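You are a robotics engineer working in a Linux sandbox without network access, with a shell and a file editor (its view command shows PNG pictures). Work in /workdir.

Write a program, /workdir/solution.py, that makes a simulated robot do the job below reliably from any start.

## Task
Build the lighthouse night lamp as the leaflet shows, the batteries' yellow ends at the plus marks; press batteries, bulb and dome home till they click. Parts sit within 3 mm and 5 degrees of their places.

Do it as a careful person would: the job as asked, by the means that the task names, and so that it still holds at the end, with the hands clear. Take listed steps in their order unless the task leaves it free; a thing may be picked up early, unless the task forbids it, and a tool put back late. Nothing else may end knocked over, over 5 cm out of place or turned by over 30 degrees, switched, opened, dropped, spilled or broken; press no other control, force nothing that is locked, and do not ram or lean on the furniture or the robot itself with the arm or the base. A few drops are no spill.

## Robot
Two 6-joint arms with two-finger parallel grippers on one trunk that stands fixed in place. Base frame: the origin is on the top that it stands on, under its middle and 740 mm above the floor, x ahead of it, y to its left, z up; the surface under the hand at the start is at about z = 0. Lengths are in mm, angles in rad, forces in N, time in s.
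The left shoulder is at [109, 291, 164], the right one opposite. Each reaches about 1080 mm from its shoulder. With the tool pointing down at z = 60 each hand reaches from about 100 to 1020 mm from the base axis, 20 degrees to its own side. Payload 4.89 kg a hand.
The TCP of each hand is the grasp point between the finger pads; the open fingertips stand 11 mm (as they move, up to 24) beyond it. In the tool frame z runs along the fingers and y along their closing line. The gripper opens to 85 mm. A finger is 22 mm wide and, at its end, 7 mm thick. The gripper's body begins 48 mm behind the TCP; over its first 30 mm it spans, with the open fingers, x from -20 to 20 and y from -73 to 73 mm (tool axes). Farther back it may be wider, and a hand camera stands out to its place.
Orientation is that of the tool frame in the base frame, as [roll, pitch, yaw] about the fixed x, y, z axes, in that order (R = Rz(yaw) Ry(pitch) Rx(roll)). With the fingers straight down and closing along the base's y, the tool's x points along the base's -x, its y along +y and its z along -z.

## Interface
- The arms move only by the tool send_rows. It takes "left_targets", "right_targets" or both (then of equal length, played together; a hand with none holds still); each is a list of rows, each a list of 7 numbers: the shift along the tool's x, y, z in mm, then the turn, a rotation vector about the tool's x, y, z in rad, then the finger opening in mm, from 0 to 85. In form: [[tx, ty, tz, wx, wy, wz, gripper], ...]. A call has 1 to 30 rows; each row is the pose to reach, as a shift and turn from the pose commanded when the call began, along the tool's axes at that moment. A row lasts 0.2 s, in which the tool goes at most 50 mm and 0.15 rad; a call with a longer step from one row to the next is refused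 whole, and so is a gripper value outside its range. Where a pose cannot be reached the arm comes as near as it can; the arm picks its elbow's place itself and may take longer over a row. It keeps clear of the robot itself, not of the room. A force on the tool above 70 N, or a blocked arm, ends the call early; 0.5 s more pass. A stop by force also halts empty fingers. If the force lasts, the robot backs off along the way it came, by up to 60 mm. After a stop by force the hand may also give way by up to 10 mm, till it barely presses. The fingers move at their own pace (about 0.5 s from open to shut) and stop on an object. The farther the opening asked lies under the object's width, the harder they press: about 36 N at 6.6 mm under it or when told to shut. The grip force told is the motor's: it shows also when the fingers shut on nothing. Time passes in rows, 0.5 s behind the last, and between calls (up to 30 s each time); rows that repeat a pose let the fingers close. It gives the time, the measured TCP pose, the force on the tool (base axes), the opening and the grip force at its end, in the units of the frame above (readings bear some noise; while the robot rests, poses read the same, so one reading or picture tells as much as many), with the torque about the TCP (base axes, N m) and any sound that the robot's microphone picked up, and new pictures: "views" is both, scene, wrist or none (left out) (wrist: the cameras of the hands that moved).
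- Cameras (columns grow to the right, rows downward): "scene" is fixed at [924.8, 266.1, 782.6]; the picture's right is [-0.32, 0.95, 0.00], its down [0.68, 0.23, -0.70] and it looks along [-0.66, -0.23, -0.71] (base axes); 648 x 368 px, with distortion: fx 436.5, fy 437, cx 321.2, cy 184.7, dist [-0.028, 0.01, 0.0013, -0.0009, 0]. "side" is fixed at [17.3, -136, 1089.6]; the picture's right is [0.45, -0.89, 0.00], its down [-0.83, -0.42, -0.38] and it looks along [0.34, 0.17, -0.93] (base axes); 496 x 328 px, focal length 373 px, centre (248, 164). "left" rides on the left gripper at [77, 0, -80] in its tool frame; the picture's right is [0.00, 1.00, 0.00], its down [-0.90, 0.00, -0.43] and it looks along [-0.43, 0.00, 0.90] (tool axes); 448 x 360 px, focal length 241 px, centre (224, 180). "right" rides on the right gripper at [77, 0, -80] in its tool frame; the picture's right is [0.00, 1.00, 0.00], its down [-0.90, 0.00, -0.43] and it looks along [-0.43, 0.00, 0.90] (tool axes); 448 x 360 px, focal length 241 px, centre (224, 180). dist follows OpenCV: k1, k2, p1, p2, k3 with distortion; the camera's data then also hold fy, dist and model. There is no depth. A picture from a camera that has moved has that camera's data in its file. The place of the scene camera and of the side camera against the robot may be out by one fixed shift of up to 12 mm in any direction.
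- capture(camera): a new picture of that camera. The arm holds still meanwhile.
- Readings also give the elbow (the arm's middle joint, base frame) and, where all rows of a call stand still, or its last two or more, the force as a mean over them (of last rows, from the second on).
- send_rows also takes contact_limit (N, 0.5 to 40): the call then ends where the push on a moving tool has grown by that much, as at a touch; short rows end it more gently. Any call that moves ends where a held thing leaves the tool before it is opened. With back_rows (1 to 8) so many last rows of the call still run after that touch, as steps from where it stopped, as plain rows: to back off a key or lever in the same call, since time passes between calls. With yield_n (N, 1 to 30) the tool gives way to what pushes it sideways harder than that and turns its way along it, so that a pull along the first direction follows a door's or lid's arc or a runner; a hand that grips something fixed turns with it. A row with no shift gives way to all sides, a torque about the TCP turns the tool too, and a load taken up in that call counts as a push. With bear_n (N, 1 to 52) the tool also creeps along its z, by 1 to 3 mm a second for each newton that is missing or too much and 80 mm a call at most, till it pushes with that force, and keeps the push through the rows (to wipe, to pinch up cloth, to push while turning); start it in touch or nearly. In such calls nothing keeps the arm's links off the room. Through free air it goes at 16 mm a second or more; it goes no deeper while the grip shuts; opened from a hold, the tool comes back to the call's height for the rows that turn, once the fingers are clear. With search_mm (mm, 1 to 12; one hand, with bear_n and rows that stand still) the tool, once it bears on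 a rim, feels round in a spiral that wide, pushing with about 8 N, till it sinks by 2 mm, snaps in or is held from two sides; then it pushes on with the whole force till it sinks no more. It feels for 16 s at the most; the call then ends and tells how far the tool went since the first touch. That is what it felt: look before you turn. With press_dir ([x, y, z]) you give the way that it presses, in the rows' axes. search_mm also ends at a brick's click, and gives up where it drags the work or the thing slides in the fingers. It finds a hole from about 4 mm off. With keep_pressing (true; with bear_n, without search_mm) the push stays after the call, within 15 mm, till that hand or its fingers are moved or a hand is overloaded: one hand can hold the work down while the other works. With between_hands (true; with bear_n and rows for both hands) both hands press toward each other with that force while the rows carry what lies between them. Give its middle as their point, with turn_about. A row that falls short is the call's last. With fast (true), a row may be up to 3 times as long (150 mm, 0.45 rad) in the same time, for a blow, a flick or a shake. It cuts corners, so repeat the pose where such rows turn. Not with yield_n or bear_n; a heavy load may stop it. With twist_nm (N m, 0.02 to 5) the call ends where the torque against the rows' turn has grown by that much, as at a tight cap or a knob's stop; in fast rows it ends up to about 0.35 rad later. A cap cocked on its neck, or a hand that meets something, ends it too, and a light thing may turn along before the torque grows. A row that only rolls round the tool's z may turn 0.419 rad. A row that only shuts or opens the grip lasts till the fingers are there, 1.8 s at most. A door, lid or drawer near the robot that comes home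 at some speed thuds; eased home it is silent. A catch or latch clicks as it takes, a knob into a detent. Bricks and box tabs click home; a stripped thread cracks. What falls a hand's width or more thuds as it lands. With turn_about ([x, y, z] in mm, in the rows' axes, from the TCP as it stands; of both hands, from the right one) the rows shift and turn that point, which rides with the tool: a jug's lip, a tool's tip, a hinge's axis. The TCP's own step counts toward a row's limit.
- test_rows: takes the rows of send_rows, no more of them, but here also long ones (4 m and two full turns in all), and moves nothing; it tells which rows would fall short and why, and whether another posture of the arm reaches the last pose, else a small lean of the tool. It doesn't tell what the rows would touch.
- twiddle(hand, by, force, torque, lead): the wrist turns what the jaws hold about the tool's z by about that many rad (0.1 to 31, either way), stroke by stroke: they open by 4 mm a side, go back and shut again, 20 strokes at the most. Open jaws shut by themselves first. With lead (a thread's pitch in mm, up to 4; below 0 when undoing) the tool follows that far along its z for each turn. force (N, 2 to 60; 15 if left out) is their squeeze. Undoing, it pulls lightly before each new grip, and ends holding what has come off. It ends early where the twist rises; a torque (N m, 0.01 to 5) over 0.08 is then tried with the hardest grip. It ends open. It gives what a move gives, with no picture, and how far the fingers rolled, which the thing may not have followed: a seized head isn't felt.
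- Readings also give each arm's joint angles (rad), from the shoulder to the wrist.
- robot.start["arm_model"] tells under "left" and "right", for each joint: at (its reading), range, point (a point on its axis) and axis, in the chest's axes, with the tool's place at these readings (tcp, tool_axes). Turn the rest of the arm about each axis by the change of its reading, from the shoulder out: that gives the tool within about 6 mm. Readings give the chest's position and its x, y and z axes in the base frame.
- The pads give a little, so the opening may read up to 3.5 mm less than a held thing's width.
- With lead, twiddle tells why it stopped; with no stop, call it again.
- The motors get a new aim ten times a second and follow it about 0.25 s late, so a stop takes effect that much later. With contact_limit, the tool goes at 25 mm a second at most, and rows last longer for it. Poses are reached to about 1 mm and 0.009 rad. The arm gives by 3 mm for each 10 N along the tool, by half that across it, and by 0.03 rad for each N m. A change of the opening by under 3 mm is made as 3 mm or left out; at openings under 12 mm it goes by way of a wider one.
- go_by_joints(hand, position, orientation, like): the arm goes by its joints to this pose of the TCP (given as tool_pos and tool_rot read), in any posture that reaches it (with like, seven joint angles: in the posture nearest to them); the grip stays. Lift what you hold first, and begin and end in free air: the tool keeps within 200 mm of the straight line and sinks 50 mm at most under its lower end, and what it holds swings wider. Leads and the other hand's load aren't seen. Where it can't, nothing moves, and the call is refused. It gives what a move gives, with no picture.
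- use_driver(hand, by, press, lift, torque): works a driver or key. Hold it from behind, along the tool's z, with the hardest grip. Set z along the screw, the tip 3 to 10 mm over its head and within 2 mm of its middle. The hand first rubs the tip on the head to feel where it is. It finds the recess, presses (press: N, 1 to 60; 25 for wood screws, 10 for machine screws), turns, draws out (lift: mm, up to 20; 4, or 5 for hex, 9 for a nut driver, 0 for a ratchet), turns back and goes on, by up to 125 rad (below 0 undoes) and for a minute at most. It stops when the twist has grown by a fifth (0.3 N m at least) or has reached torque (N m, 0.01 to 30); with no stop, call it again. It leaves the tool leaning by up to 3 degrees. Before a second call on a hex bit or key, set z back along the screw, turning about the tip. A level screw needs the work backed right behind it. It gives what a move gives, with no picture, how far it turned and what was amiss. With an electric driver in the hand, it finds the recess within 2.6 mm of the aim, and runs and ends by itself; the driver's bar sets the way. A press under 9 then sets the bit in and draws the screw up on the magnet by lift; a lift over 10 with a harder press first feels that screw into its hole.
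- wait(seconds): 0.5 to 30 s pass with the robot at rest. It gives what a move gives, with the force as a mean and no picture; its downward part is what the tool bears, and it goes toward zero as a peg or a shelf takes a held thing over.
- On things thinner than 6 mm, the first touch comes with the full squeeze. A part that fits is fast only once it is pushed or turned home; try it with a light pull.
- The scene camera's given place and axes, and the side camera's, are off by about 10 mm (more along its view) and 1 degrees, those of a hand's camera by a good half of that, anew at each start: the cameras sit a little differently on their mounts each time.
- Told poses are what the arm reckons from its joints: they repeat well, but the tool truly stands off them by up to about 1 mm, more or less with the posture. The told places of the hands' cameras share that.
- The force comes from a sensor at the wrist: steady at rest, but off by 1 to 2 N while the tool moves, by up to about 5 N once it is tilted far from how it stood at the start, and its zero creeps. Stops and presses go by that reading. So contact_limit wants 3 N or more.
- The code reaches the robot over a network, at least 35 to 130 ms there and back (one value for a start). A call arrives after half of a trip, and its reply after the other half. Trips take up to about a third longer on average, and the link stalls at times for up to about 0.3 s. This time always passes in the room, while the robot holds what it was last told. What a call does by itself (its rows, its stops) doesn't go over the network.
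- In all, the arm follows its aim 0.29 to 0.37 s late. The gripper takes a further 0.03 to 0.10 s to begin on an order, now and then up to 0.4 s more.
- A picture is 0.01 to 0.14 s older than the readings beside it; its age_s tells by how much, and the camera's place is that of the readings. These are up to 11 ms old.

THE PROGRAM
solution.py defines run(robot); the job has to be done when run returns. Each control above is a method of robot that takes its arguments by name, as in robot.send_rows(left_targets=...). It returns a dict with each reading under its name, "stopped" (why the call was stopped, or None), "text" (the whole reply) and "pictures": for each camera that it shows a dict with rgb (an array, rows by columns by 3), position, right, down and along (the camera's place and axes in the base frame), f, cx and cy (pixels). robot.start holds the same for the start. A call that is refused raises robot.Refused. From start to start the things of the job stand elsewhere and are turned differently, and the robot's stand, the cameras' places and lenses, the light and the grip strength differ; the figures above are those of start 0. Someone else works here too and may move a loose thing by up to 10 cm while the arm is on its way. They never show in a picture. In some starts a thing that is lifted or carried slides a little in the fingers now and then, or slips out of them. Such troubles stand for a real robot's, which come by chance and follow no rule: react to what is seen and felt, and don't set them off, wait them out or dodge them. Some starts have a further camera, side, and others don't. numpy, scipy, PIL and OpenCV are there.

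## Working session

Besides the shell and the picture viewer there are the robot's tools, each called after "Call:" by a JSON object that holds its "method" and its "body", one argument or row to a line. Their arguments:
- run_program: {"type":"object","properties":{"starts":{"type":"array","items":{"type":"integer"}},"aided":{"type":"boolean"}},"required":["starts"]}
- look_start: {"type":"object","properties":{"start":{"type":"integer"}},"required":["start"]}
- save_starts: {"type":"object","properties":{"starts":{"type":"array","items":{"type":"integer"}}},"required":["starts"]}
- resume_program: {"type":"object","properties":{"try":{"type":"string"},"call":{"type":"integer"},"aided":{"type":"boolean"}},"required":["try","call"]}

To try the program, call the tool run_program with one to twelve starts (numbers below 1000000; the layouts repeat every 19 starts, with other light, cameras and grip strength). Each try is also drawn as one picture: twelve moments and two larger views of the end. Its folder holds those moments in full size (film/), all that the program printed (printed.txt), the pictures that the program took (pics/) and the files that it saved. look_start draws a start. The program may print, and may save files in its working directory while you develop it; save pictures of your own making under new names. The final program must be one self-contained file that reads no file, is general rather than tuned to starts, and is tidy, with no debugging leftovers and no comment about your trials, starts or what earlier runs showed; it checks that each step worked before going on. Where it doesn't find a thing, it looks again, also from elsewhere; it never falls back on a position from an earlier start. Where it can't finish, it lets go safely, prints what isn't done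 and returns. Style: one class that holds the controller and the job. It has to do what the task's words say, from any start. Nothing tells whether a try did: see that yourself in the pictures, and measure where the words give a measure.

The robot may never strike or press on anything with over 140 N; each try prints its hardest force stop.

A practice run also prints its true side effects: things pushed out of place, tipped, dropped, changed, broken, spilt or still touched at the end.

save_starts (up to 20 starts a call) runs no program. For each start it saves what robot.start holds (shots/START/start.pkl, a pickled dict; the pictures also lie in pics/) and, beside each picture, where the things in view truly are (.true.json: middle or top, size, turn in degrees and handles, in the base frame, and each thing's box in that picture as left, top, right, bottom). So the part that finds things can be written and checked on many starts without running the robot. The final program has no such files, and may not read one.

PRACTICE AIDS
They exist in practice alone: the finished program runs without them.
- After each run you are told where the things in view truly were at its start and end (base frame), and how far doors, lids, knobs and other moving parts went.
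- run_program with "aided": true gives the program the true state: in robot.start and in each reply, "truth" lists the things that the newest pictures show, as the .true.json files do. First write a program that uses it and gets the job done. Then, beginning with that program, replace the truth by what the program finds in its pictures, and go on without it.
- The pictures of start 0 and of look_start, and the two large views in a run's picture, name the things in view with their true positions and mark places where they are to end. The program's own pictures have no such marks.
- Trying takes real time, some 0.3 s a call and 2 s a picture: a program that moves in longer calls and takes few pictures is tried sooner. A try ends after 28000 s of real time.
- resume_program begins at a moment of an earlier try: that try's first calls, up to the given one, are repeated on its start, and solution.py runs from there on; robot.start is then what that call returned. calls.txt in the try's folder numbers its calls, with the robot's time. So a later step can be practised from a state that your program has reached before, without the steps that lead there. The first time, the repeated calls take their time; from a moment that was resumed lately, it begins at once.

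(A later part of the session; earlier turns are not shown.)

```bash
tail -n +161 /tmp/all.txt
```

```text
    lantern gallery              [305.0, -405.0, 20.0] [56.0, 56.0, 21.0] -90.0 0 [9.0, 30.0] 
    lantern tube                 [218.0, 302.0, 25.0] [33.0, 33.0, 32.0] 17.0 0 [9.0, 41.0] 
    lighthouse leaflet           [595.0, -89.0, 133.0] [420.0, 193.0, 265.0] -90.0 0 [0.0, 265.0] 
    narrowest tower ring         [320.0, 110.0, 27.0] [46.0, 46.0, 36.0] -90.0 0 [9.0, 45.0] 
    poplar tree                  [139.0, 92.0, 28.0] [24.0, 24.0, 56.0] 8.0 0 [0.0, 56.0] 
    poplar tree                  [145.0, 20.0, 28.0] [24.0, 24.0, 56.0] -46.0 0 [0.0, 56.0] 
    second narrowest tower ring  [491.0, 286.0, 24.0] [50.0, 50.0, 36.0] 176.0 14 [0.0, 48.0] 
    second widest tower ring     [406.0, 274.0, 27.0] [54.0, 54.0, 36.0] -89.0 0 [9.0, 45.0] 
    widest tower ring            [393.0, 95.0, 27.0] [58.0, 58.0, 36.0] 12.0 0 [9.0, 45.0] 
== start 10 [519.0, 213.4, 323.3] [493.6, -265.7, 250.9] [0.0, 0.0, 164.0] ['scene', 'right', 'left', 'side'] [ 969.7 -384.4 1186.8] (368, 648, 3) (360, 448, 3) 241.2
    house roof                   [442.0, -445.0, 32.0] [80.0, 65.0, 46.0] 7.0 0 [9.0, 55.0] 
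    keeper house                 [420.0, -267.0, 29.0] [74.0, 60.0, 40.0] -86.0 0 [9.0, 49.0] 
    lamp battery                 [134.0, -282.0, 7.0] [50.0, 14.0, 14.0] -98.0 0 [0.0, 14.0] 
    lamp battery                 [161.0, 3.0, 7.0] [50.0, 14.0, 14.0] 143.0 0 [0.0, 14.0] 
    lantern bulb                 [141.0, 214.0, 7.0] [14.0, 14.0, 25.0] -130.0 90 [0.0, 14.0] 
    lantern dome                 [202.0, -468.0, 25.0] [39.0, 39.0, 32.0] 9.0 0 [9.0, 41.0] 
    lantern gallery              [305.0, -405.0, 20.0] [56.0, 56.0, 21.0] -90.0 0 [9.0, 30.0] 
    lantern tube                 [84.0, 185.0, 16.0] [33.0, 33.0, 32.0] 45.0 0 [0.0, 32.0] 
    lighthouse island base       [335.0, -80.0, 26.0] [250.0, 170.0, 34.0] -90.0 0 [9.0, 43.0] 
    lighthouse leaflet           [596.0, -98.0, 133.0] [420.0, 193.0, 265.0] -90.0 0 [0.0, 265.0] 
    narrowest tower ring         [320.0, 110.0, 27.0] [46.0, 46.0, 36.0] -90.0 0 [9.0, 45.0] 
    poplar tree                  [62.0, 127.0, 28.0] [24.0, 24.0, 56.0] 2.0 0 [0.0, 56.0] 
    poplar tree                  [270.0, 328.0, 13.0] [24.0, 24.0, 56.0] 144.0 101 [-7.0, 32.0] 
    second narrowest tower ring  [417.0, 249.0, 27.0] [50.0, 50.0, 36.0] -177.0 0 [9.0, 45.0] 
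    second widest tower ring     [320.0, 205.0, 27.0] [54.0, 54.0, 36.0] -90.0 0 [9.0, 45.0] 
    widest tower ring            [426.0, 113.0, 27.0] [58.0, 58.0, 36.0] -53.0 0 [9.0, 45.0] 
== start 11 [526.9, 324.3, 257.3] [653.3, -282.0, 272.0] [0.0, -0.1, 164.1] ['scene', 'right', 'left', 'side'] [ 810.7 -110.   930.1] (368, 648, 3) (360, 448, 3) 241.2
    house roof                   [469.0, -365.0, 32.0] [80.0, 65.0, 46.0] -77.0 0 [9.0, 55.0] 
    keeper house                 [406.0, -199.0, 29.0] [74.0, 60.0, 40.0] -46.0 0 [9.0, 49.0] 
    lamp battery                 [153.0, -202.0, 7.0] [50.0, 14.0, 14.0] 94.0 0 [0.0, 14.0] 
    lamp battery                 [158.0, -120.0, 7.0] [50.0, 14.0, 14.0] 119.0 0 [0.0, 14.0] 
    lantern bulb                 [186.0, 285.0, 11.0] [14.0, 14.0, 25.0] -161.0 128 [-4.0, 26.0] 
    lantern dome                 [142.0, -282.0, 16.0] [39.0, 39.0, 32.0] 101.0 0 [0.0, 32.0] 
    lantern gallery              [305.0, -305.0, 20.0] [56.0, 56.0, 21.0] -90.0 0 [9.0, 30.0] 
    lantern tube                 [166.0, 392.0, 16.0] [33.0, 33.0, 32.0] 88.0 90 [-2.0, 35.0] 
    lighthouse island base       [335.0, 20.0, 26.0] [250.0, 170.0, 34.0] -90.0 0 [9.0, 43.0] 
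    lighthouse leaflet           [597.0, 15.0, 133.0] [420.0, 193.0, 265.0] -89.0 0 [0.0, 265.0] 
    narrowest tower ring         [320.0, 210.0, 27.0] [46.0, 46.0, 36.0] -90.0 0 [9.0, 45.0] 
    poplar tree                  [155.0, -27.0, 28.0] [24.0, 24.0, 56.0] -86.0 0 [0.0, 56.0] 
    poplar tree                  [264.0, 409.0, 37.0] [24.0, 24.0, 56.0] -48.0 0 [9.0, 65.0] 
    second narrowest tower ring  [415.0, 310.0, 27.0] [50.0, 50.0, 36.0] -90.0 0 [9.0, 45.0] 
    second widest tower ring     [477.0, 390.0, 25.0] [54.0, 54.0, 36.0] 146.0 17 [-3.0, 53.0] 
    widest tower ring            [415.0, 215.0, 27.0] [58.0, 58.0, 36.0] -90.0 0 [9.0, 45.0] 
== start 12 [624.6, 354.2, 335.8] [550.9, -107.5, 319.2] [-0.2, -0.0, 164.0] ['scene', 'right', 'left', 'side'] [ 404.4 -695.3  747.5] (368, 648, 3) (360, 448, 3) 241.2
    house roof                   [414.0, -350.0, 32.0] [80.0, 65.0, 46.0] -118.0 0 [9.0, 55.0] 
    keeper house                 [411.0, -197.0, 29.0] [74.0, 60.0, 40.0] -8.0 0 [9.0, 49.0] 
    lamp battery                 [147.0, -164.0, 7.0] [50.0, 14.0, 14.0] 68.0 74 [-1.0, 16.0] 
    lamp battery                 [158.0, 34.0, 7.0] [50.0, 14.0, 14.0] 139.0 0 [0.0, 14.0] 
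    lantern bulb                 [163.0, 281.0, 7.0] [14.0, 14.0, 25.0] -5.0 90 [0.0, 14.0] 
    lantern dome                 [134.0, -296.0, 16.0] [39.0, 39.0, 32.0] 32.0 0 [0.0, 32.0] 
    lantern gallery              [305.0, -305.0, 20.0] [56.0, 56.0, 21.0] -90.0 0 [9.0, 30.0] 
    lantern tube                 [203.0, 423.0, 21.0] [33.0, 33.0, 32.0] 49.0 20 [-2.0, 44.0] 
    lighthouse island base       [335.0, 20.0, 26.0] [250.0, 170.0, 34.0] -90.0 0 [9.0, 43.0] 
    lighthouse leaflet           [591.0, -3.0, 133.0] [420.0, 193.0, 265.0] -90.0 0 [0.0, 265.0] 
    narrowest tower ring         [320.0, 210.0, 27.0] [46.0, 46.0, 36.0] -90.0 0 [9.0, 45.0] 
    poplar tree                  [158.0, 154.0, 28.0] [24.0, 24.0, 56.0] 157.0 0 [0.0, 56.0] 
    poplar tree                  [235.0, 190.0, 37.0] [24.0, 24.0, 56.0] -90.0 0 [9.0, 65.0] 
    second narrowest tower ring  [395.0, 322.0, 27.0] [50.0, 50.0, 36.0] -42.0 0 [9.0, 45.0] 
    second widest tower ring     [342.0, 423.0, 24.0] [54.0, 54.0, 36.0] -49.0 15 [-3.0, 51.0] 
    widest tower ring            [429.0, 222.0, 27.0] [58.0, 58.0, 36.0] 16.0 0 [9.0, 45.0] 
== start 13 [678.0, 437.9, 261.3] [534.5, -170.2, 355.3] [0.1, -0.2, 163.8] ['scene', 'right', 'left', 'side'] [1020.4 -202.9  832.7] (368, 648, 3) (360, 448, 3) 241.2
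    house roof                   [462.0, -353.0, 32.0] [80.0, 65.0, 46.0] -83.0 0 [9.0, 55.0] 
    keeper house                 [448.0, -185.0, 29.0] [74.0, 60.0, 40.0] 67.0 0 [9.0, 49.0] 
    lamp battery                 [163.0, -23.0, 7.0] [50.0, 14.0, 14.0] 178.0 0 [0.0, 14.0] 
    lamp battery                 [176.0, -235.0, 7.0] [50.0, 14.0, 14.0] -70.0 0 [0.0, 14.0] 
    lantern bulb                 [213.0, 387.0, 16.0] [14.0, 14.0, 25.0] -76.0 90 [9.0, 23.0] 
    lantern dome                 [153.0, -302.0, 16.0] [39.0, 39.0, 32.0] -104.0 0 [0.0, 32.0] 
    lantern gallery              [305.0, -305.0, 20.0] [56.0, 56.0, 21.0] -90.0 0 [9.0, 30.0] 
    lantern tube                 [152.0, 306.0, 16.0] [33.0, 33.0, 32.0] -51.0 0 [0.0, 32.0] 
    lighthouse island base       [335.0, 20.0, 26.0] [250.0, 170.0, 34.0] -90.0 0 [9.0, 43.0] 
    lighthouse leaflet           [600.0, 20.0, 133.0] [420.0, 193.0, 265.0] -90.0 0 [0.0, 265.0] 
    narrowest tower ring         [320.0, 210.0, 27.0] [46.0, 46.0, 36.0] -90.0 0 [9.0, 45.0] 
    poplar tree                  [105.0, 124.0, 28.0] [24.0, 24.0, 56.0] 78.0 0 [0.0, 56.0] 
    poplar tree                  [197.0, 25.0, 37.0] [24.0, 24.0, 56.0] -14.0 0 [9.0, 65.0] 
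    second narrowest tower ring  [435.0, 357.0, 27.0] [50.0, 50.0, 36.0] -144.0 0 [9.0, 45.0] 
    second widest tower ring     [320.0, 305.0, 27.0] [54.0, 54.0, 36.0] -90.0 0 [9.0, 45.0] 
    widest tower ring            [415.0, 215.0, 27.0] [58.0, 58.0, 36.0] -90.0 0 [9.0, 45.0] 
== start 14 [498.5, 354.9, 264.6] [473.6, -23.5, 293.4] [-0.0, 0.1, 163.9] ['scene', 'right', 'left', 'side'] [ 319.5 -745.   741.2] (368, 648, 3) (360, 448, 3) 241.2
    house roof                   [472.0, -344.0, 32.0] [80.0, 65.0, 46.0] -172.0 0 [9.0, 55.0] 
    keeper house                 [395.0, -180.0, 29.0] [74.0, 60.0, 40.0] -90.0 0 [9.0, 49.0] 
    lamp battery                 [149.0, 9.0, 7.0] [50.0, 14.0, 14.0] 14.0 0 [0.0, 14.0] 
    lamp battery                 [166.0, -122.0, 7.0] [50.0, 14.0, 14.0] -158.0 0 [0.0, 14.0] 
    lantern bulb                 [200.0, 424.0, 7.0] [14.0, 14.0, 25.0] 77.0 90 [-3.0, 17.0] 
    lantern dome                 [133.0, -281.0, 16.0] [39.0, 39.0, 32.0] 160.0 0 [0.0, 32.0] 
    lantern gallery              [305.0, -305.0, 20.0] [56.0, 56.0, 21.0] -90.0 0 [9.0, 30.0] 
    lantern tube                 [235.0, 310.0, 25.0] [33.0, 33.0, 32.0] -90.0 0 [9.0, 41.0] 
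    lighthouse island base       [335.0, 20.0, 26.0] [250.0, 170.0, 34.0] -90.0 0 [9.0, 43.0] 
    lighthouse leaflet           [594.0, 9.0, 133.0] [420.0, 193.0, 265.0] -89.0 0 [0.0, 265.0] 
    narrowest tower ring         [320.0, 210.0, 27.0] [46.0, 46.0, 36.0] -90.0 0 [9.0, 45.0] 
    poplar tree                  [126.0, 235.0, 28.0] [24.0, 24.0, 56.0] -85.0 0 [0.0, 56.0] 
    poplar tree                  [145.0, -71.0, 28.0] [24.0, 24.0, 56.0] -70.0 0 [0.0, 56.0] 
    second narrowest tower ring  [390.0, 332.0, 27.0] [50.0, 50.0, 36.0] 96.0 0 [9.0, 45.0] 
    second widest tower ring     [484.0, 389.0, 24.0] [54.0, 54.0, 36.0] 25.0 15 [-2.0, 51.0] 
    widest tower ring            [425.0, 237.0, 27.0] [58.0, 58.0, 36.0] -104.0 0 [9.0, 45.0] 
== start 15 [522.8, 204.2, 315.8] [587.1, -159.6, 287.7] [-0.0, 0.0, 164.1] ['scene', 'right', 'left', 'side'] [ 258.2  711.8 1213.9] (368, 648, 3) (360, 448, 3) 241.2
    house roof                   [411.0, -376.0, 31.0] [80.0, 65.0, 46.0] 135.0 12 [-2.0, 65.0] 
    keeper house                 [443.0, -181.0, 29.0] [74.0, 60.0, 40.0] 152.0 0 [9.0, 49.0] 
    lamp battery                 [129.0, -175.0, 7.0] [50.0, 14.0, 14.0] 166.0 0 [0.0, 14.0] 
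    lamp battery                 [164.0, -229.0, 7.0] [50.0, 14.0, 14.0] -29.0 0 [0.0, 14.0] 
    lantern bulb                 [173.0, 361.0, 7.0] [14.0, 14.0, 25.0] -115.0 90 [-3.0, 17.0] 
    lantern dome                 [124.0, -299.0, 16.0] [39.0, 39.0, 32.0] 115.0 0 [0.0, 32.0] 
    lantern gallery              [311.0, -368.0, 20.0] [56.0, 56.0, 21.0] 13.0 0 [9.0, 30.0] 
    lantern tube                 [235.0, 310.0, 25.0] [33.0, 33.0, 32.0] -90.0 0 [9.0, 41.0] 
    lighthouse island base       [335.0, 20.0, 26.0] [250.0, 170.0, 34.0] -90.0 0 [9.0, 43.0] 
    lighthouse leaflet           [600.0, 20.0, 133.0] [420.0, 193.0, 265.0] -90.0 0 [0.0, 265.0] 
    narrowest tower ring         [320.0, 210.0, 27.0] [46.0, 46.0, 36.0] -90.0 0 [9.0, 45.0] 
    poplar tree                  [156.0, 150.0, 28.0] [24.0, 24.0, 56.0] 168.0 0 [0.0, 56.0] 
    poplar tree                  [171.0, -49.0, 28.0] [24.0, 24.0, 56.0] -169.0 0 [0.0, 56.0] 
    second narrowest tower ring  [455.0, 370.0, 27.0] [50.0, 50.0, 36.0] 52.0 0 [9.0, 45.0] 
    second widest tower ring     [320.0, 305.0, 27.0] [54.0, 54.0, 36.0] -90.0 0 [9.0, 45.0] 
    widest tower ring            [421.0, 227.0, 27.0] [58.0, 58.0, 36.0] 162.0 0 [9.0, 45.0] 
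== start 16 [577.2, 468.7, 344.2] [552.3, -97.5, 298.9] [-0.2, -0.0, 164.0] ['scene', 'right', 'left', 'side'] [875.9 401.7 841.2] (368, 648, 3) (360, 448, 3) 241.2
    house roof                   [446.0, -275.0, 32.0] [80.0, 65.0, 46.0] 176.0 0 [9.0, 55.0] 
    keeper house                 [419.0, -188.0, 29.0] [74.0, 60.0, 40.0] 10.0 0 [9.0, 49.0] 
    lamp battery                 [164.0, -209.0, 7.0] [50.0, 14.0, 14.0] 165.0 0 [0.0, 14.0] 
    lamp battery                 [172.0, -110.0, 7.0] [50.0, 14.0, 14.0] 102.0 0 [0.0, 14.0] 
    lantern bulb                 [186.0, 401.0, 9.0] [14.0, 14.0, 25.0] -151.0 114 [-4.0, 23.0] 
    lantern dome                 [120.0, -300.0, 16.0] [39.0, 39.0, 32.0] 52.0 0 [0.0, 32.0] 
    lantern gallery              [305.0, -305.0, 20.0] [56.0, 56.0, 21.0] -90.0 0 [9.0, 30.0] 
    lantern tube                 [117.0, 283.0, 16.0] [33.0, 33.0, 32.0] -92.0 0 [0.0, 32.0] 
    lighthouse island base       [335.0, 20.0, 26.0] [250.0, 170.0, 34.0] -90.0 0 [9.0, 43.0] 
    lighthouse leaflet           [592.0, 24.0, 133.0] [420.0, 193.0, 265.0] -89.0 0 [0.0, 265.0] 
    narrowest tower ring         [320.0, 210.0, 27.0] [46.0, 46.0, 36.0] -90.0 0 [9.0, 45.0] 
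    poplar tree                  [82.0, 180.0, 28.0] [24.0, 24.0, 56.0] 105.0 0 [0.0, 56.0] 
    poplar tree                  [153.0, 307.0, 12.0] [24.0, 24.0, 56.0] 145.0 90 [-3.0, 26.0] 
    second narrowest tower ring  [401.0, 283.0, 27.0] [50.0, 50.0, 36.0] -22.0 0 [9.0, 45.0] 
    second widest tower ring     [433.0, 386.0, 27.0] [54.0, 54.0, 36.0] -115.0 0 [9.0, 45.0] 
    widest tower ring            [405.0, 202.0, 27.0] [58.0, 58.0, 36.0] -163.0 0 [9.0, 45.0] 
== start 17 [513.3, 226.1, 334.1] [574.6, -163.0, 339.5] [0.1, 0.1, 164.1] ['scene', 'right', 'left', 'side'] [ 184.2 -780.8  733.6] (368, 648, 3) (360, 448, 3) 241.2
    house roof                   [440.0, -441.0, 32.0] [80.0, 65.0, 46.0] 46.0 0 [9.0, 55.0] 
    keeper house                 [395.0, -280.0, 29.0] [74.0, 60.0, 40.0] -90.0 0 [9.0, 49.0] 
    lamp battery                 [150.0, -53.0, 7.0] [50.0, 14.0, 14.0] -18.0 0 [0.0, 14.0] 
    lamp battery                 [170.0, -175.0, 7.0] [50.0, 14.0, 14.0] 6.0 0 [0.0, 14.0] 
    lantern bulb                 [147.0, 237.0, 7.0] [14.0, 14.0, 25.0] 22.0 90 [0.0, 14.0] 
    lantern dome                 [239.0, -455.0, 25.0] [39.0, 39.0, 32.0] -7.0 0 [9.0, 41.0] 
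    lantern gallery              [305.0, -405.0, 20.0] [56.0, 56.0, 21.0] -90.0 0 [9.0, 30.0] 
    lantern tube                 [96.0, 214.0, 16.0] [33.0, 33.0, 32.0] -83.0 0 [0.0, 32.0] 
    lighthouse island base       [335.0, -80.0, 26.0] [250.0, 170.0, 34.0] -90.0 0 [9.0, 43.0] 
    lighthouse leaflet           [594.0, -127.0, 133.0] [420.0, 193.0, 265.0] -88.0 0 [0.0, 265.0] 
    narrowest tower ring         [320.0, 110.0, 27.0] [46.0, 46.0, 36.0] -90.0 0 [9.0, 45.0] 
    poplar tree                  [57.0, 120.0, 28.0] [24.0, 24.0, 56.0] 61.0 0 [0.0, 56.0] 
    poplar tree                  [287.0, 296.0, 37.0] [24.0, 24.0, 56.0] -115.0 0 [9.0, 65.0] 
    second narrowest tower ring  [430.0, 192.0, 27.0] [50.0, 50.0, 36.0] 88.0 0 [9.0, 45.0] 
    second widest tower ring     [456.0, 290.0, 27.0] [54.0, 54.0, 36.0] -6.0 0 [9.0, 45.0] 
    widest tower ring            [398.0, 119.0, 27.0] [58.0, 58.0, 36.0] 78.0 0 [9.0, 45.0] 
== start 18 [536.2, 165.1, 332.5] [528.2, -274.6, 299.3] [-0.1, -0.0, 164.1] ['scene', 'right', 'left', 'side'] [1011.1  -62.8  692. ] (368, 648, 3) (360, 448, 3) 241.2
    house roof                   [418.0, -477.0, 31.0] [80.0, 65.0, 46.0] -16.0 15 [-2.0, 64.0] 
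    keeper house                 [395.0, -280.0, 29.0] [74.0, 60.0, 40.0] -90.0 0 [9.0, 49.0] 
    lamp battery                 [149.0, -312.0, 7.0] [50.0, 14.0, 14.0] -29.0 0 [0.0, 14.0] 
    lamp battery                 [167.0, -252.0, 7.0] [50.0, 14.0, 14.0] 150.0 22 [-2.0, 16.0] 
    lantern bulb                 [178.0, 316.0, 7.0] [14.0, 14.0, 25.0] -45.0 90 [0.0, 14.0] 
    lantern dome                 [227.0, -380.0, 25.0] [39.0, 39.0, 32.0] -90.0 0 [9.0, 41.0] 
    lantern gallery              [481.0, -382.0, 18.0] [56.0, 56.0, 21.0] 87.0 22 [-3.0, 39.0] 
    lantern tube                 [98.0, 228.0, 16.0] [33.0, 33.0, 32.0] -163.0 0 [0.0, 32.0] 
    lighthouse island base       [335.0, -80.0, 26.0] [250.0, 170.0, 34.0] -90.0 0 [9.0, 43.0] 
    lighthouse leaflet           [600.0, -80.0, 133.0] [420.0, 193.0, 265.0] -90.0 0 [0.0, 265.0] 
    narrowest tower ring         [320.0, 110.0, 27.0] [46.0, 46.0, 36.0] -90.0 0 [9.0, 45.0] 
    poplar tree                  [101.0, 84.0, 28.0] [24.0, 24.0, 56.0] 171.0 0 [0.0, 56.0] 
    poplar tree                  [137.0, 162.0, 12.0] [24.0, 24.0, 56.0] -86.0 90 [-5.0, 29.0] 
    second narrowest tower ring  [434.0, 271.0, 27.0] [50.0, 50.0, 36.0] -93.0 0 [9.0, 45.0] 
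    second widest tower ring     [320.0, 205.0, 27.0] [54.0, 54.0, 36.0] -90.0 0 [9.0, 45.0] 
    widest tower ring            [453.0, 110.0, 27.0] [58.0, 58.0, 36.0] -107.0 0 [9.0, 45.0] 
```

```bash
cd /workdir; mkdir -p v; python3 -c "
import cv2
for s in (0,5):
  for c in ('scene','side'):
    im=cv2.imread(f'shots/{s}/pics/000_{c}.png'); cv2.imwrite(f'v/s{s}_{c}.png',cv2.resize(im,None,fx=2.5,fy=2.5,interpolation=cv2.INTER_CUBIC))
"
```

```text
(no output)
```

View /workdir/v/s0_scene.png

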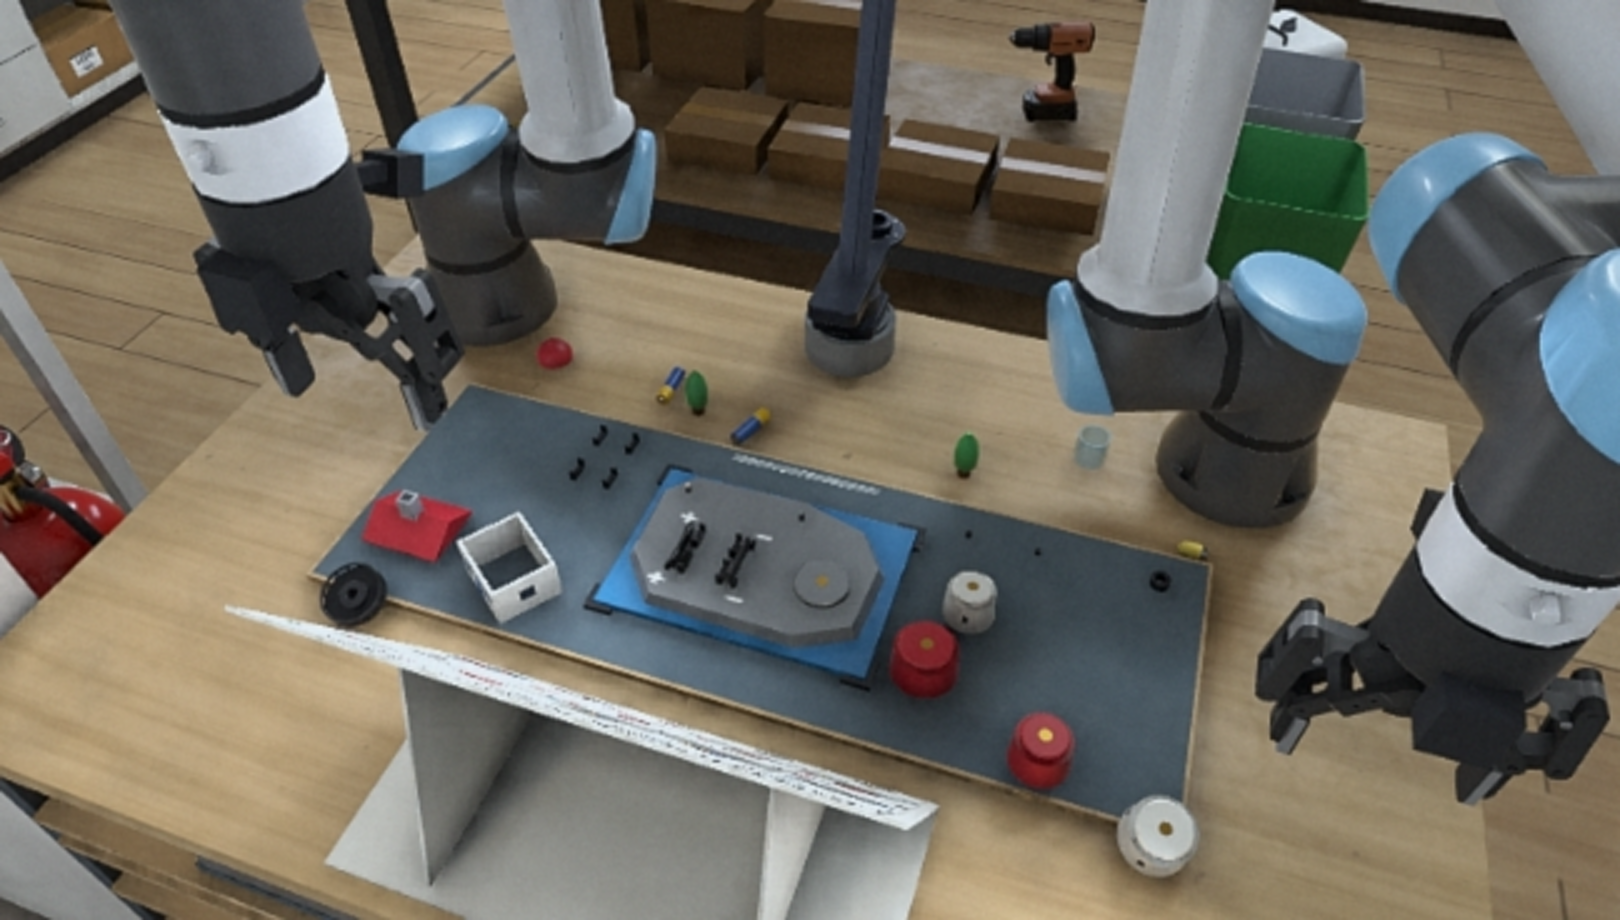

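View /workdir/v/s0_side.png

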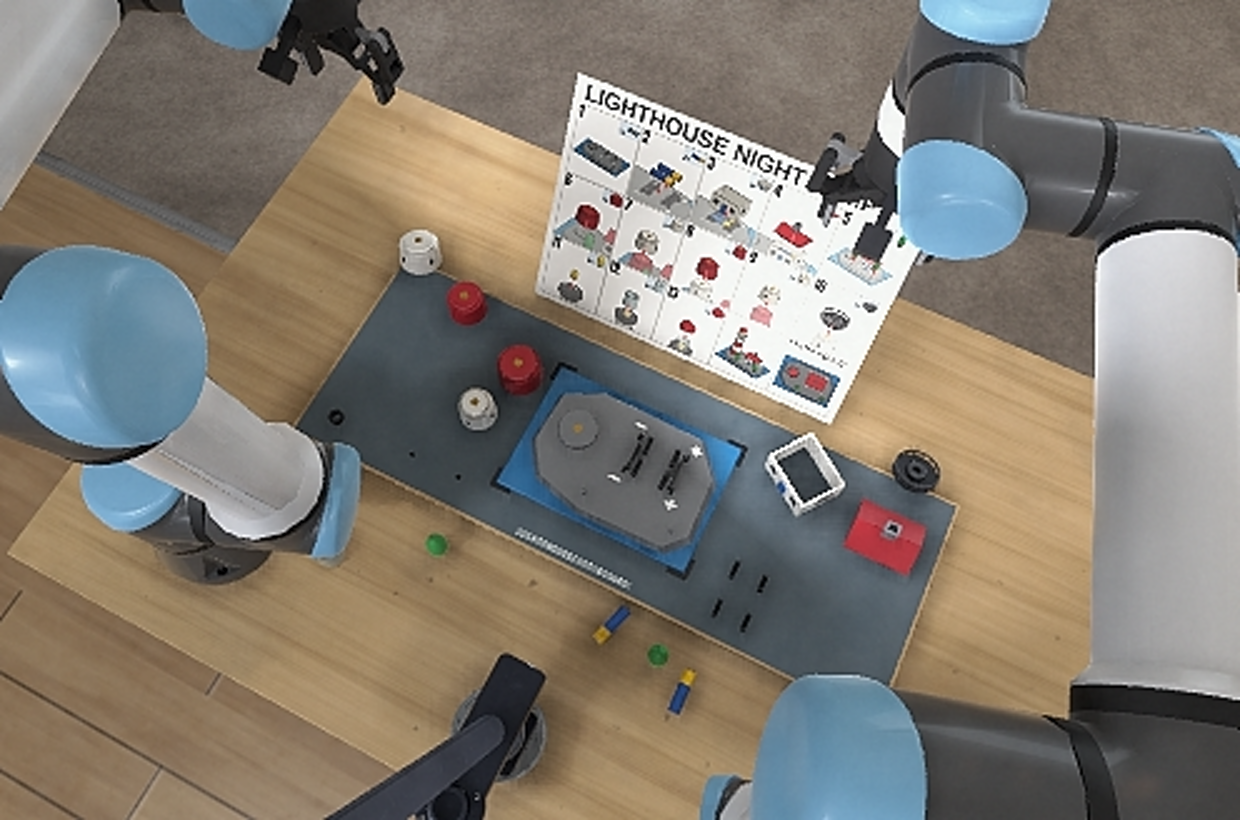

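View /workdir/v/s5_scene.png

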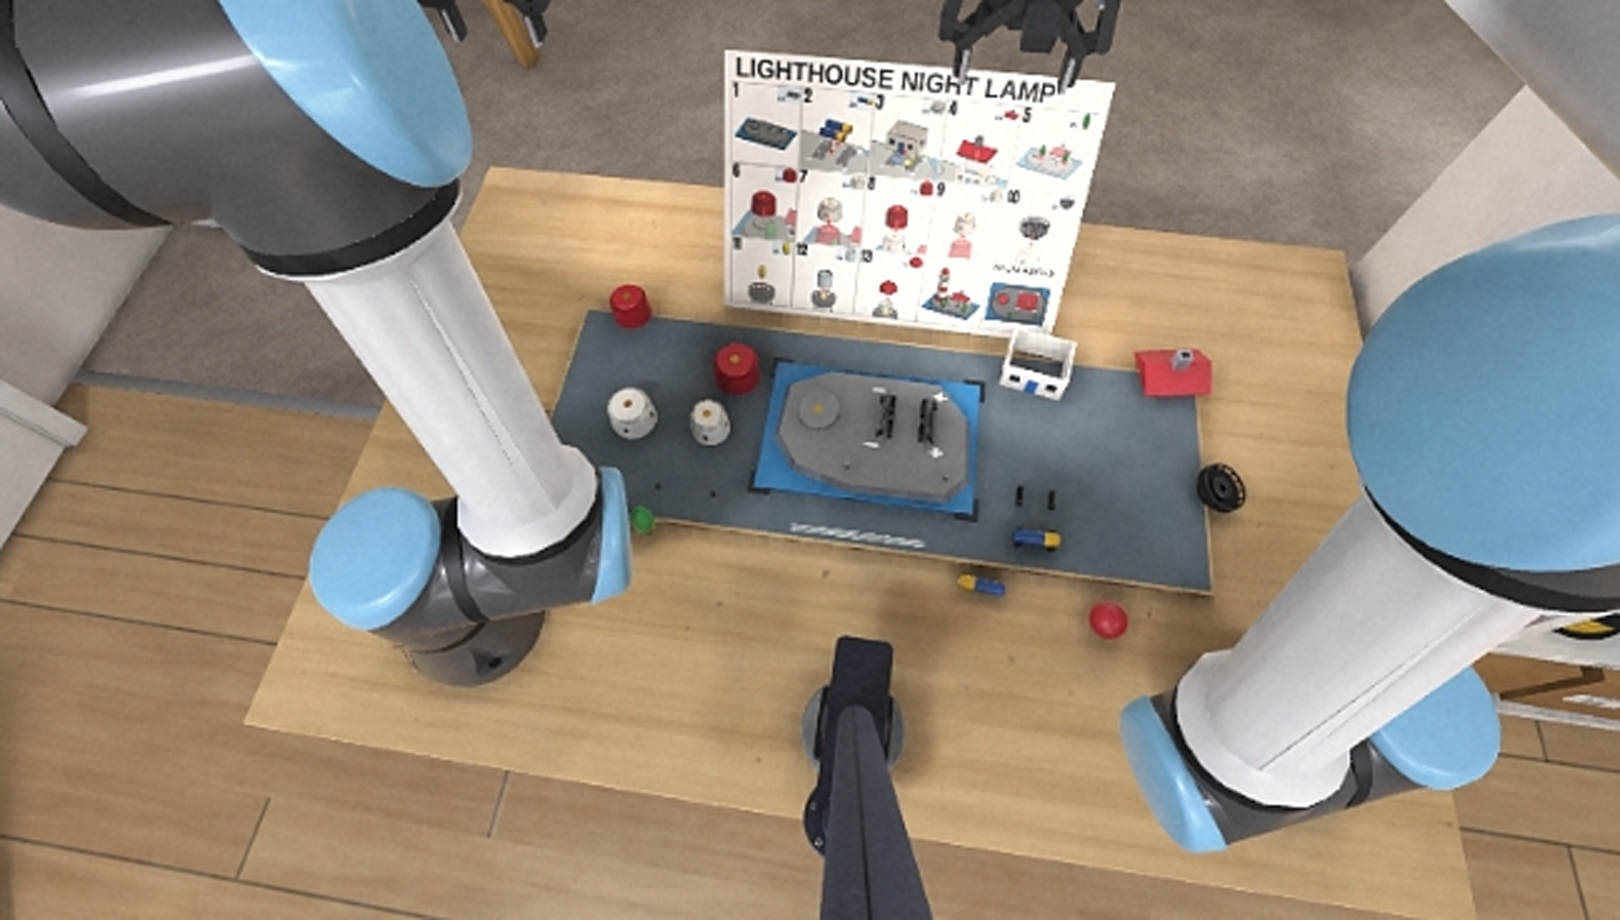

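Call:
{"method": "look_start", "body": {
  "start": 5
}}

```text
clock: 0.0
left_tool_pos: [645.0, 486.1, 273.8]
left_tool_rot: [-3.14, 0.0, -3.14]
left_ft_force: [0.0, 0.0, 0.0]
left_moment: [0.0, 0.0, 0.0]
left_gripper_width: 85.2
left_grasp_force: 0.2
left_joint angles: [-0.342, 0.206, 0.0, 1.531, 1.735, 1.569, -0.342]
left_elbow: [143.9, 443.0, 580.1]
right_tool_pos: [556.5, -70.2, 337.8]
right_tool_rot: [3.141, 0.002, -3.142]
right_ft_force: [0.0, 0.0, 0.0]
right_moment: [0.0, 0.0, 0.0]
right_gripper_width: 85.2
right_grasp_force: 0.0
right_joint angles: [0.391, 0.237, 0.0, 1.326, 1.566, 1.571, 0.391]
right_elbow: [149.9, -375.1, 576.9]
chest position: [-0.1, -0.2, 164.1]
chest axes: [[1.0, 0.0, 0.0], [0.0, 1.0, 0.0], [0.0, 0.0, 1.0]]
head pan, tilt: [0.138, 1.126]
pictures: runs/002_start5/pics/000_scene.png, runs/002_start5/pics/000_right.png, runs/002_start5/pics/000_left.png, runs/002_start5/pics/000_side.png
```

```bash
cd /workdir; python3 -c "
import cv2,numpy as np
ims=[cv2.imread(f'shots/{s}/pics/000_scene.png') for s in range(1,19)]
cv2.imwrite('v/m1.png',np.vstack([np.hstack(ims[i*3:i*3+3]) for i in range(3)]))
cv2.imwrite('v/m2.png',np.vstack([np.hstack(ims[i*3:i*3+3]) for i in range(3,6)]))
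"
```

```text
(no output)
```

View /workdir/v/m1.png

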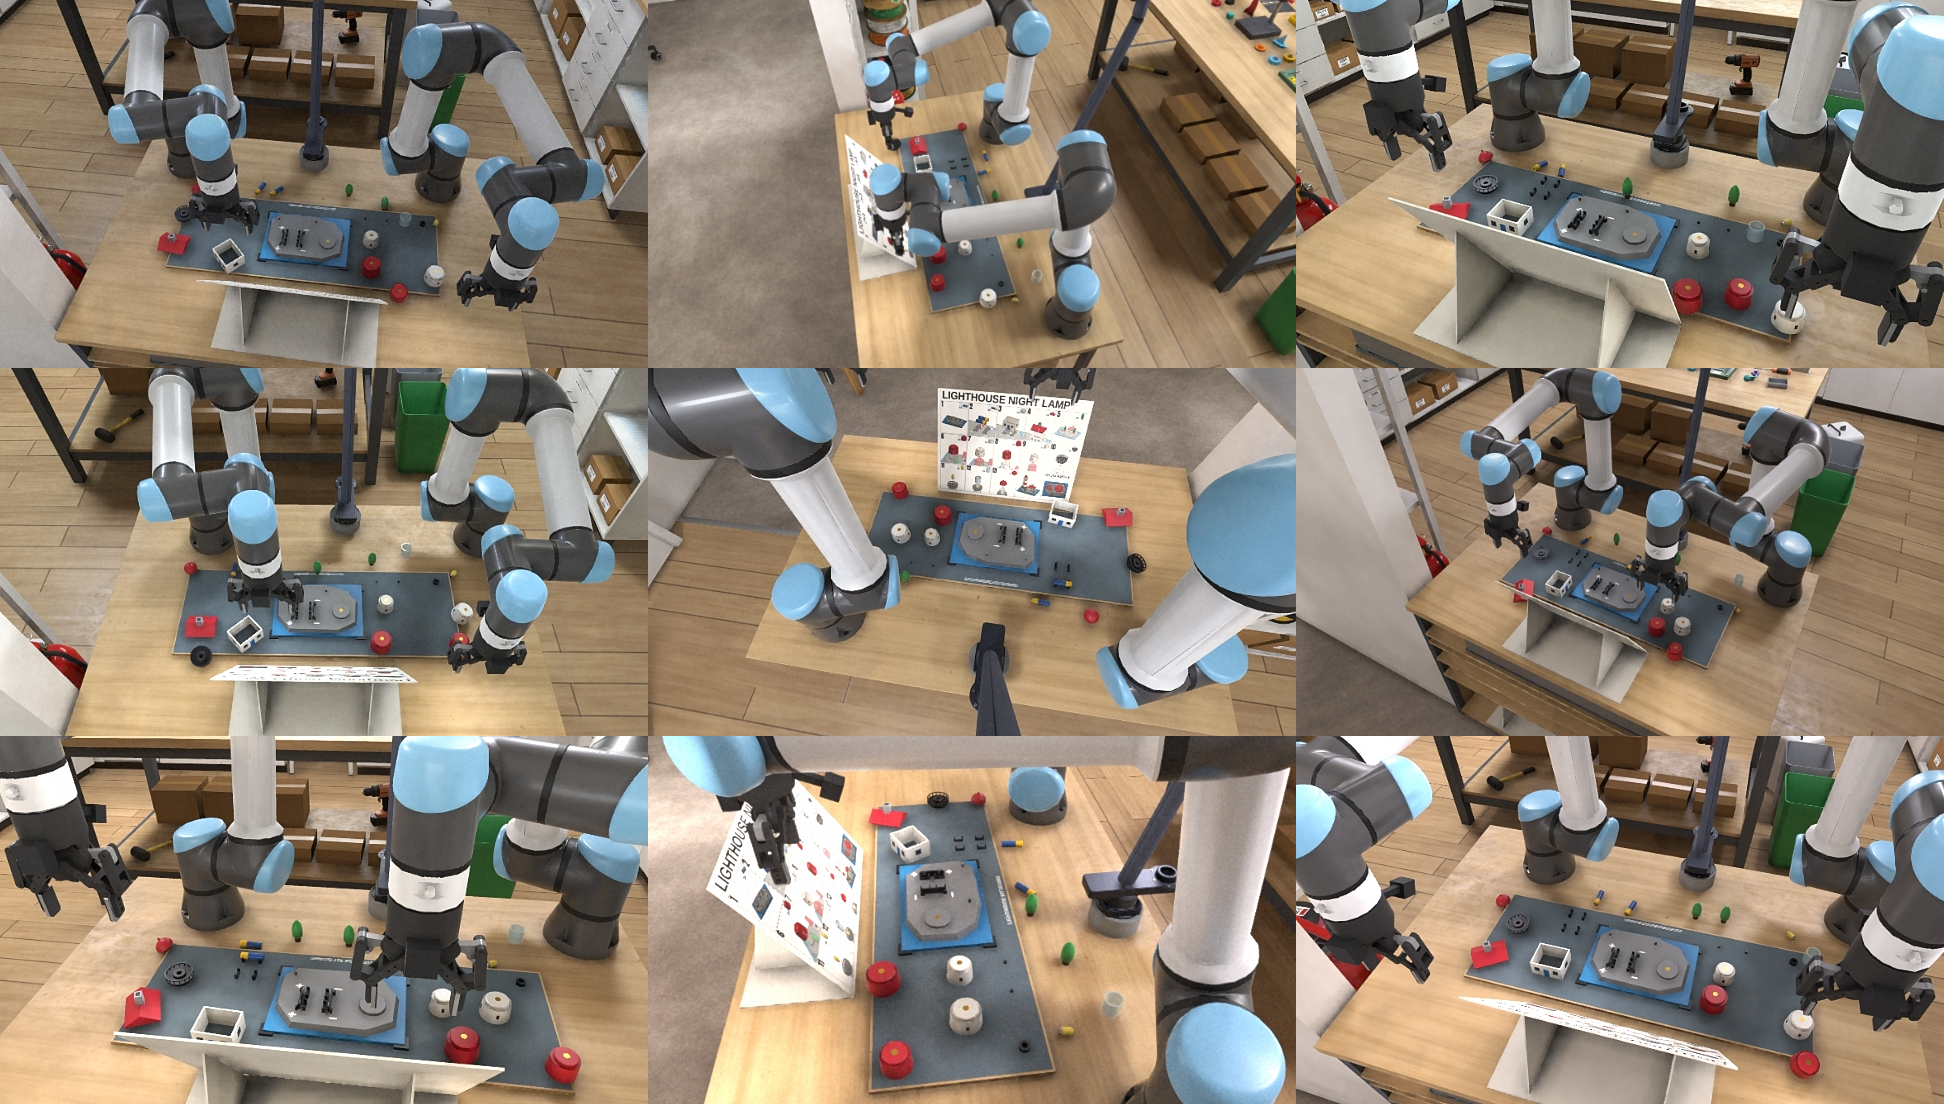

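```bash
cd /workdir; cat > lib0.py <<'E'
import numpy as np, cv2, pickle, json
from scipy.spatial.transform import Rotation as Rot
DOWN=np.diag([-1.,1.,-1.])
def Rz(a): return Rot.from_euler('z',a).as_matrix()
def Ry(a): return Rot.from_euler('y',a).as_matrix()
def Rx(a): return Rot.from_euler('x',a).as_matrix()
CAM_P=np.array([77.,0,-80]); CAM_A=np.array([-0.4289,0,0.9034])
class B:
    def __init__(s,robot):
        s.r=robot; s.last=robot.start; s.g={'left':85,'right':85}; s.n=0
        s.cmd={h:s.pose(h) for h in ('left','right')}
        s.log=[]
    def pose(s,h):
        return np.array(s.last[h+'_tool_pos'],float),Rot.from_euler('xyz',s.last[h+'_tool_rot']).as_matrix()
    def move(s,h,p,R,g=None,step=45,ang=0.14,hold=0,track=False,**kw):
        p=np.array(p,float)
        if g is not None: s.g[h]=g
        while True:
            p0,R0=s.cmd[h] if track else s.pose(h)
            d=R0.T@(p-p0); w=Rot.from_matrix(R0.T@R).as_rotvec()
            n=int(max(1,np.ceil(np.linalg.norm(d)/step),np.ceil(np.linalg.norm(w)/ang)))
            m=min(n,30-hold)
            rows=[[*(d*(i+1)/n),*(w*(i+1)/n),s.g[h]] for i in range(m)]
            rows+= [rows[-1]]*hold
            rows=[[float(x) for x in r] for r in rows]
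            s.last=s.r.send_rows(**{h+'_targets':rows},**kw)
            s.cmd[h]=(p0+R0@d*m/n,R0@Rot.from_rotvec(w*m/n).as_matrix())
            if m==n or s.last['stopped']: break
        p1,R1=s.pose(h)
        print('move',h,np.round(p,1),'err',np.round(p1-p,2),np.round(Rot.from_matrix(R1@R.T).as_rotvec(),4),'t',s.last['clock'],'F',s.last[h+'_ft_force'],s.last['stopped'])
        return s.last
    def cap(s,c,name=None):
        r=s.r.capture(camera=c); p=r['pictures'][c]
        s.n+=1
        s.log.append(dict(name=name,cam=c,pic=p,read={k:v for k,v in r.items() if k!='pictures'}))
        return p
    def look(s,h,target,dist,R):
        c=np.array(target,float)-dist*(R@CAM_A)
        s.move(h,c-R@CAM_P,R)
        return s.cap(h)
    def save(s): pickle.dump(s.log,open('log.pkl','wb'))
E
cat lib0.py > solution.py; cat >> solution.py <<'E'
def run(robot):
    b=B(robot)
    print([m for m in dir(robot) if not m.startswith('_')])
    b.move('left',[534,456,380],DOWN)
    b.move('left',[350,456,380],DOWN)
    b.move('right',[350,-140,380],DOWN)
    print(b.last['text'])
    R=Ry(-np.radians(35))@DOWN
    b.look('right',[575,20,140],300,R)
    print(b.log[-1]['read'])
    for zz,xx in ((205,612),(130,572),(65,540)):
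        for y in (-130,-30,70,170):
            b.look('right',[xx,y,zz],165,R)
    b.move('right',[335,0,250],DOWN)
    R=Ry(np.radians(25.4))@DOWN
    b.look('right',[335,20,40],250,R)
    b.look('right',[335,-20,40],150,R)
    b.look('right',[345,90,40],150,R)
    b.save()
E
```

```text
(no output)
```

Call:
{"method": "run_program", "body": {
  "starts": [0]
}}

```text
start 0: the program ran to its end; ended at 31 s after 36 calls; force stops 0; side effects: none; picture: runs/003_start0/film.png
truly, at the start (base frame, mm): keeper house middle [419.0, -185.0, 29.0], turned 54.0 degrees; house roof middle [395.0, -300.0, 32.0], turned -90.0 degrees; widest tower ring middle [390.0, 188.0, 27.0], turned 89.0 degrees; second widest tower ring middle [483.0, 390.0, 24.0], turned 159.0 degrees; second narrowest tower ring middle [442.0, 295.0, 27.0], turned 36.0 degrees; narrowest tower ring middle [320.0, 210.0, 27.0], turned -90.0 degrees; lantern gallery middle [485.0, -305.0, 17.0], turned 107.0 degrees; lantern tube middle [87.0, 281.0, 16.0], turned -94.0 degrees; poplar tree middle [151.0, -119.0, 28.0], turned 50.0 degrees; poplar tree middle [149.0, 166.0, 28.0], turned -81.0 degrees; lamp battery middle [160.0, -56.0, 7.0], turned 162.0 degrees; lamp battery middle [130.0, -160.0, 7.0], turned 2.0 degrees; lantern bulb middle [183.0, 390.0, 7.0], turned -90.0 degrees; lantern dome middle [125.0, -302.0, 16.0], turned 68.0 degrees; lighthouse leaflet middle [600.0, 20.0, 133.0], turned -90.0 degrees; lighthouse island base middle [335.0, 20.0, 26.0], turned -90.0 degrees
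truly, at the end (base frame, mm): keeper house middle [419.0, -185.0, 29.0], turned 54.0 degrees; house roof middle [395.0, -300.0, 32.0], turned -90.0 degrees; widest tower ring middle [390.0, 188.0, 27.0], turned 89.0 degrees; second widest tower ring middle [483.0, 390.0, 24.0], turned 159.0 degrees; second narrowest tower ring middle [442.0, 295.0, 27.0], turned 36.0 degrees; narrowest tower ring middle [320.0, 210.0, 27.0], turned -90.0 degrees; lantern gallery middle [485.0, -305.0, 17.0], turned 107.0 degrees; lantern tube middle [87.0, 281.0, 16.0], turned -94.0 degrees; poplar tree middle [151.0, -119.0, 28.0], turned 50.0 degrees; poplar tree middle [149.0, 166.0, 28.0], turned -81.0 degrees; lamp battery middle [160.0, -56.0, 7.0], turned 162.0 degrees; lamp battery middle [130.0, -160.0, 7.0], turned 2.0 degrees; lantern bulb middle [183.0, 390.0, 7.0], turned -90.0 degrees; lighthouse island base middle [335.0, 20.0, 26.0], turned -90.0 degrees; lighthouse kit board middle [335.0, 20.0, 10.0], turned -90.0 degrees; lighthouse leaflet middle [600.0, 20.0, 133.0], turned -90.0 degrees
ngles: [-0.595, -0.543, 0.0, 1.871, 1.328, 1.571, -0.595]
left_elbow: [-117.8, 291.1, 528.1]
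right_tool_pos: [349.4, -140.4, 379.4]
right_tool_rot: [-3.142, 0.0, -3.138]
right_ft_force: [-0.1, 0.6, -0.1]
right_moment: [-0.09, 0.0, -0.01]
right_gripper_width: 85.2
right_grasp_force: 0.0
right_joint angles: [0.429, -0.262, 0.0, 1.712, 1.45, 1.571, 0.426]
right_elbow: [-43.2, -458.9, 575.1]
right joints allow a turn about the tool's z of: [2.618, -3.491]
chest position: [-0.1, -0.1, 164.1]
chest axes: [[1.0, -0.0001, 0.0], [0.0001, 1.0, 0.0], [0.0, 0.0, 1.0]]
move right [423.1  20.  266.8] err [ 0.69 -0.1   0.46] [-0.0021  0.0039 -0.0051] t 6.3 F [1.3, 0.8, 1.9] None
{'stopped': None, 'text': 'taken', 'taken': ''}
move right [ 577.5 -130.   265.1] err [1.31 0.3  0.15] [ 0.0013  0.0019 -0.0027] t 8.1 F [0.3, 1.0, 1.7] None
move right [577.5 -30.  265.1] err [-0.89  0.3  -0.05] [-0.0003 -0.0051  0.0014] t 9.4 F [0.9, 0.6, 1.6] None
move right [577.5  70.  265.1] err [-0.99  0.4  -0.25] [-0.0003 -0.0041  0.0014] t 10.8 F [0.3, 1.4, 1.1] None
move right [577.5 170.  265.1] err [-0.19 -0.2   0.35] [-0.003   0.0059  0.0015] t 12.1 F [1.1, 0.9, 1.9] None
move right [ 537.5 -130.   190.1] err [ 0.41 -1.   -0.65] [ 0.0087 -0.0022  0.0005] t 14.2 F [0.5, 0.9, 2.0] None
move right [537.5 -30.  190.1] err [ 0.01  1.4  -1.05] [-0.0046 -0.0031 -0.0036] t 15.6 F [0.9, 0.3, 1.9] None
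move right [537.5  70.  190.1] err [ 0.01 -0.4   0.05] [-0.0005  0.0019  0.0053] t 17.1 F [1.0, 1.3, 2.0] None
move right [537.5 170.  190.1] err [-0.49 -0.1  -0.65] [-0.0038  0.0039  0.003 ] t 18.4 F [0.8, 0.2, 1.4] None
move right [ 505.5 -130.   125.1] err [-0.89  0.   -0.55] [ 0.0029 -0.0001 -0.0015] t 20.8 F [0.6, 0.3, 1.4] None
move right [505.5 -30.  125.1] err [0.51 0.2  0.05] [ 0.0005 -0.0001 -0.0033] t 22.1 F [0.9, 1.3, 2.0] None
move right [505.5  70.  125.1] err [-0.09 -0.1   0.75] [ 0.0005 -0.0001 -0.0033] t 23.5 F [0.0, 0.3, 1.2] None
move right [505.5 170.  125.1] err [-0.39  0.5  -0.65] [ 0.0003 -0.0031  0.0038] t 24.8 F [0.4, 0.8, 1.6] None
move right [335.   0. 250.] err [ 0.1 -0.   0. ] [0.0016 0.     0.0016] t 26.9 F [-0.2, -0.1, -0.5] None
move right [370.3  20.  184.7] err [ 0.44 -0.6   0.48] [-0.0014 -0.0033 -0.0009] t 28.4 F [-1.5, -1.5, 0.0] None
move right [370.3 -20.   84.7] err [-0.65 -0.5  -0.11] [-0.0032  0.0047 -0.002 ] t 29.8 F [-1.0, -0.6, -0.5] None
move right [380.3  90.   84.7] err [-1.05  0.5   0.19] [-0.0014 -0.0003  0.0011] t 31.1 F [-1.4, -1.4, -1.0] None
```

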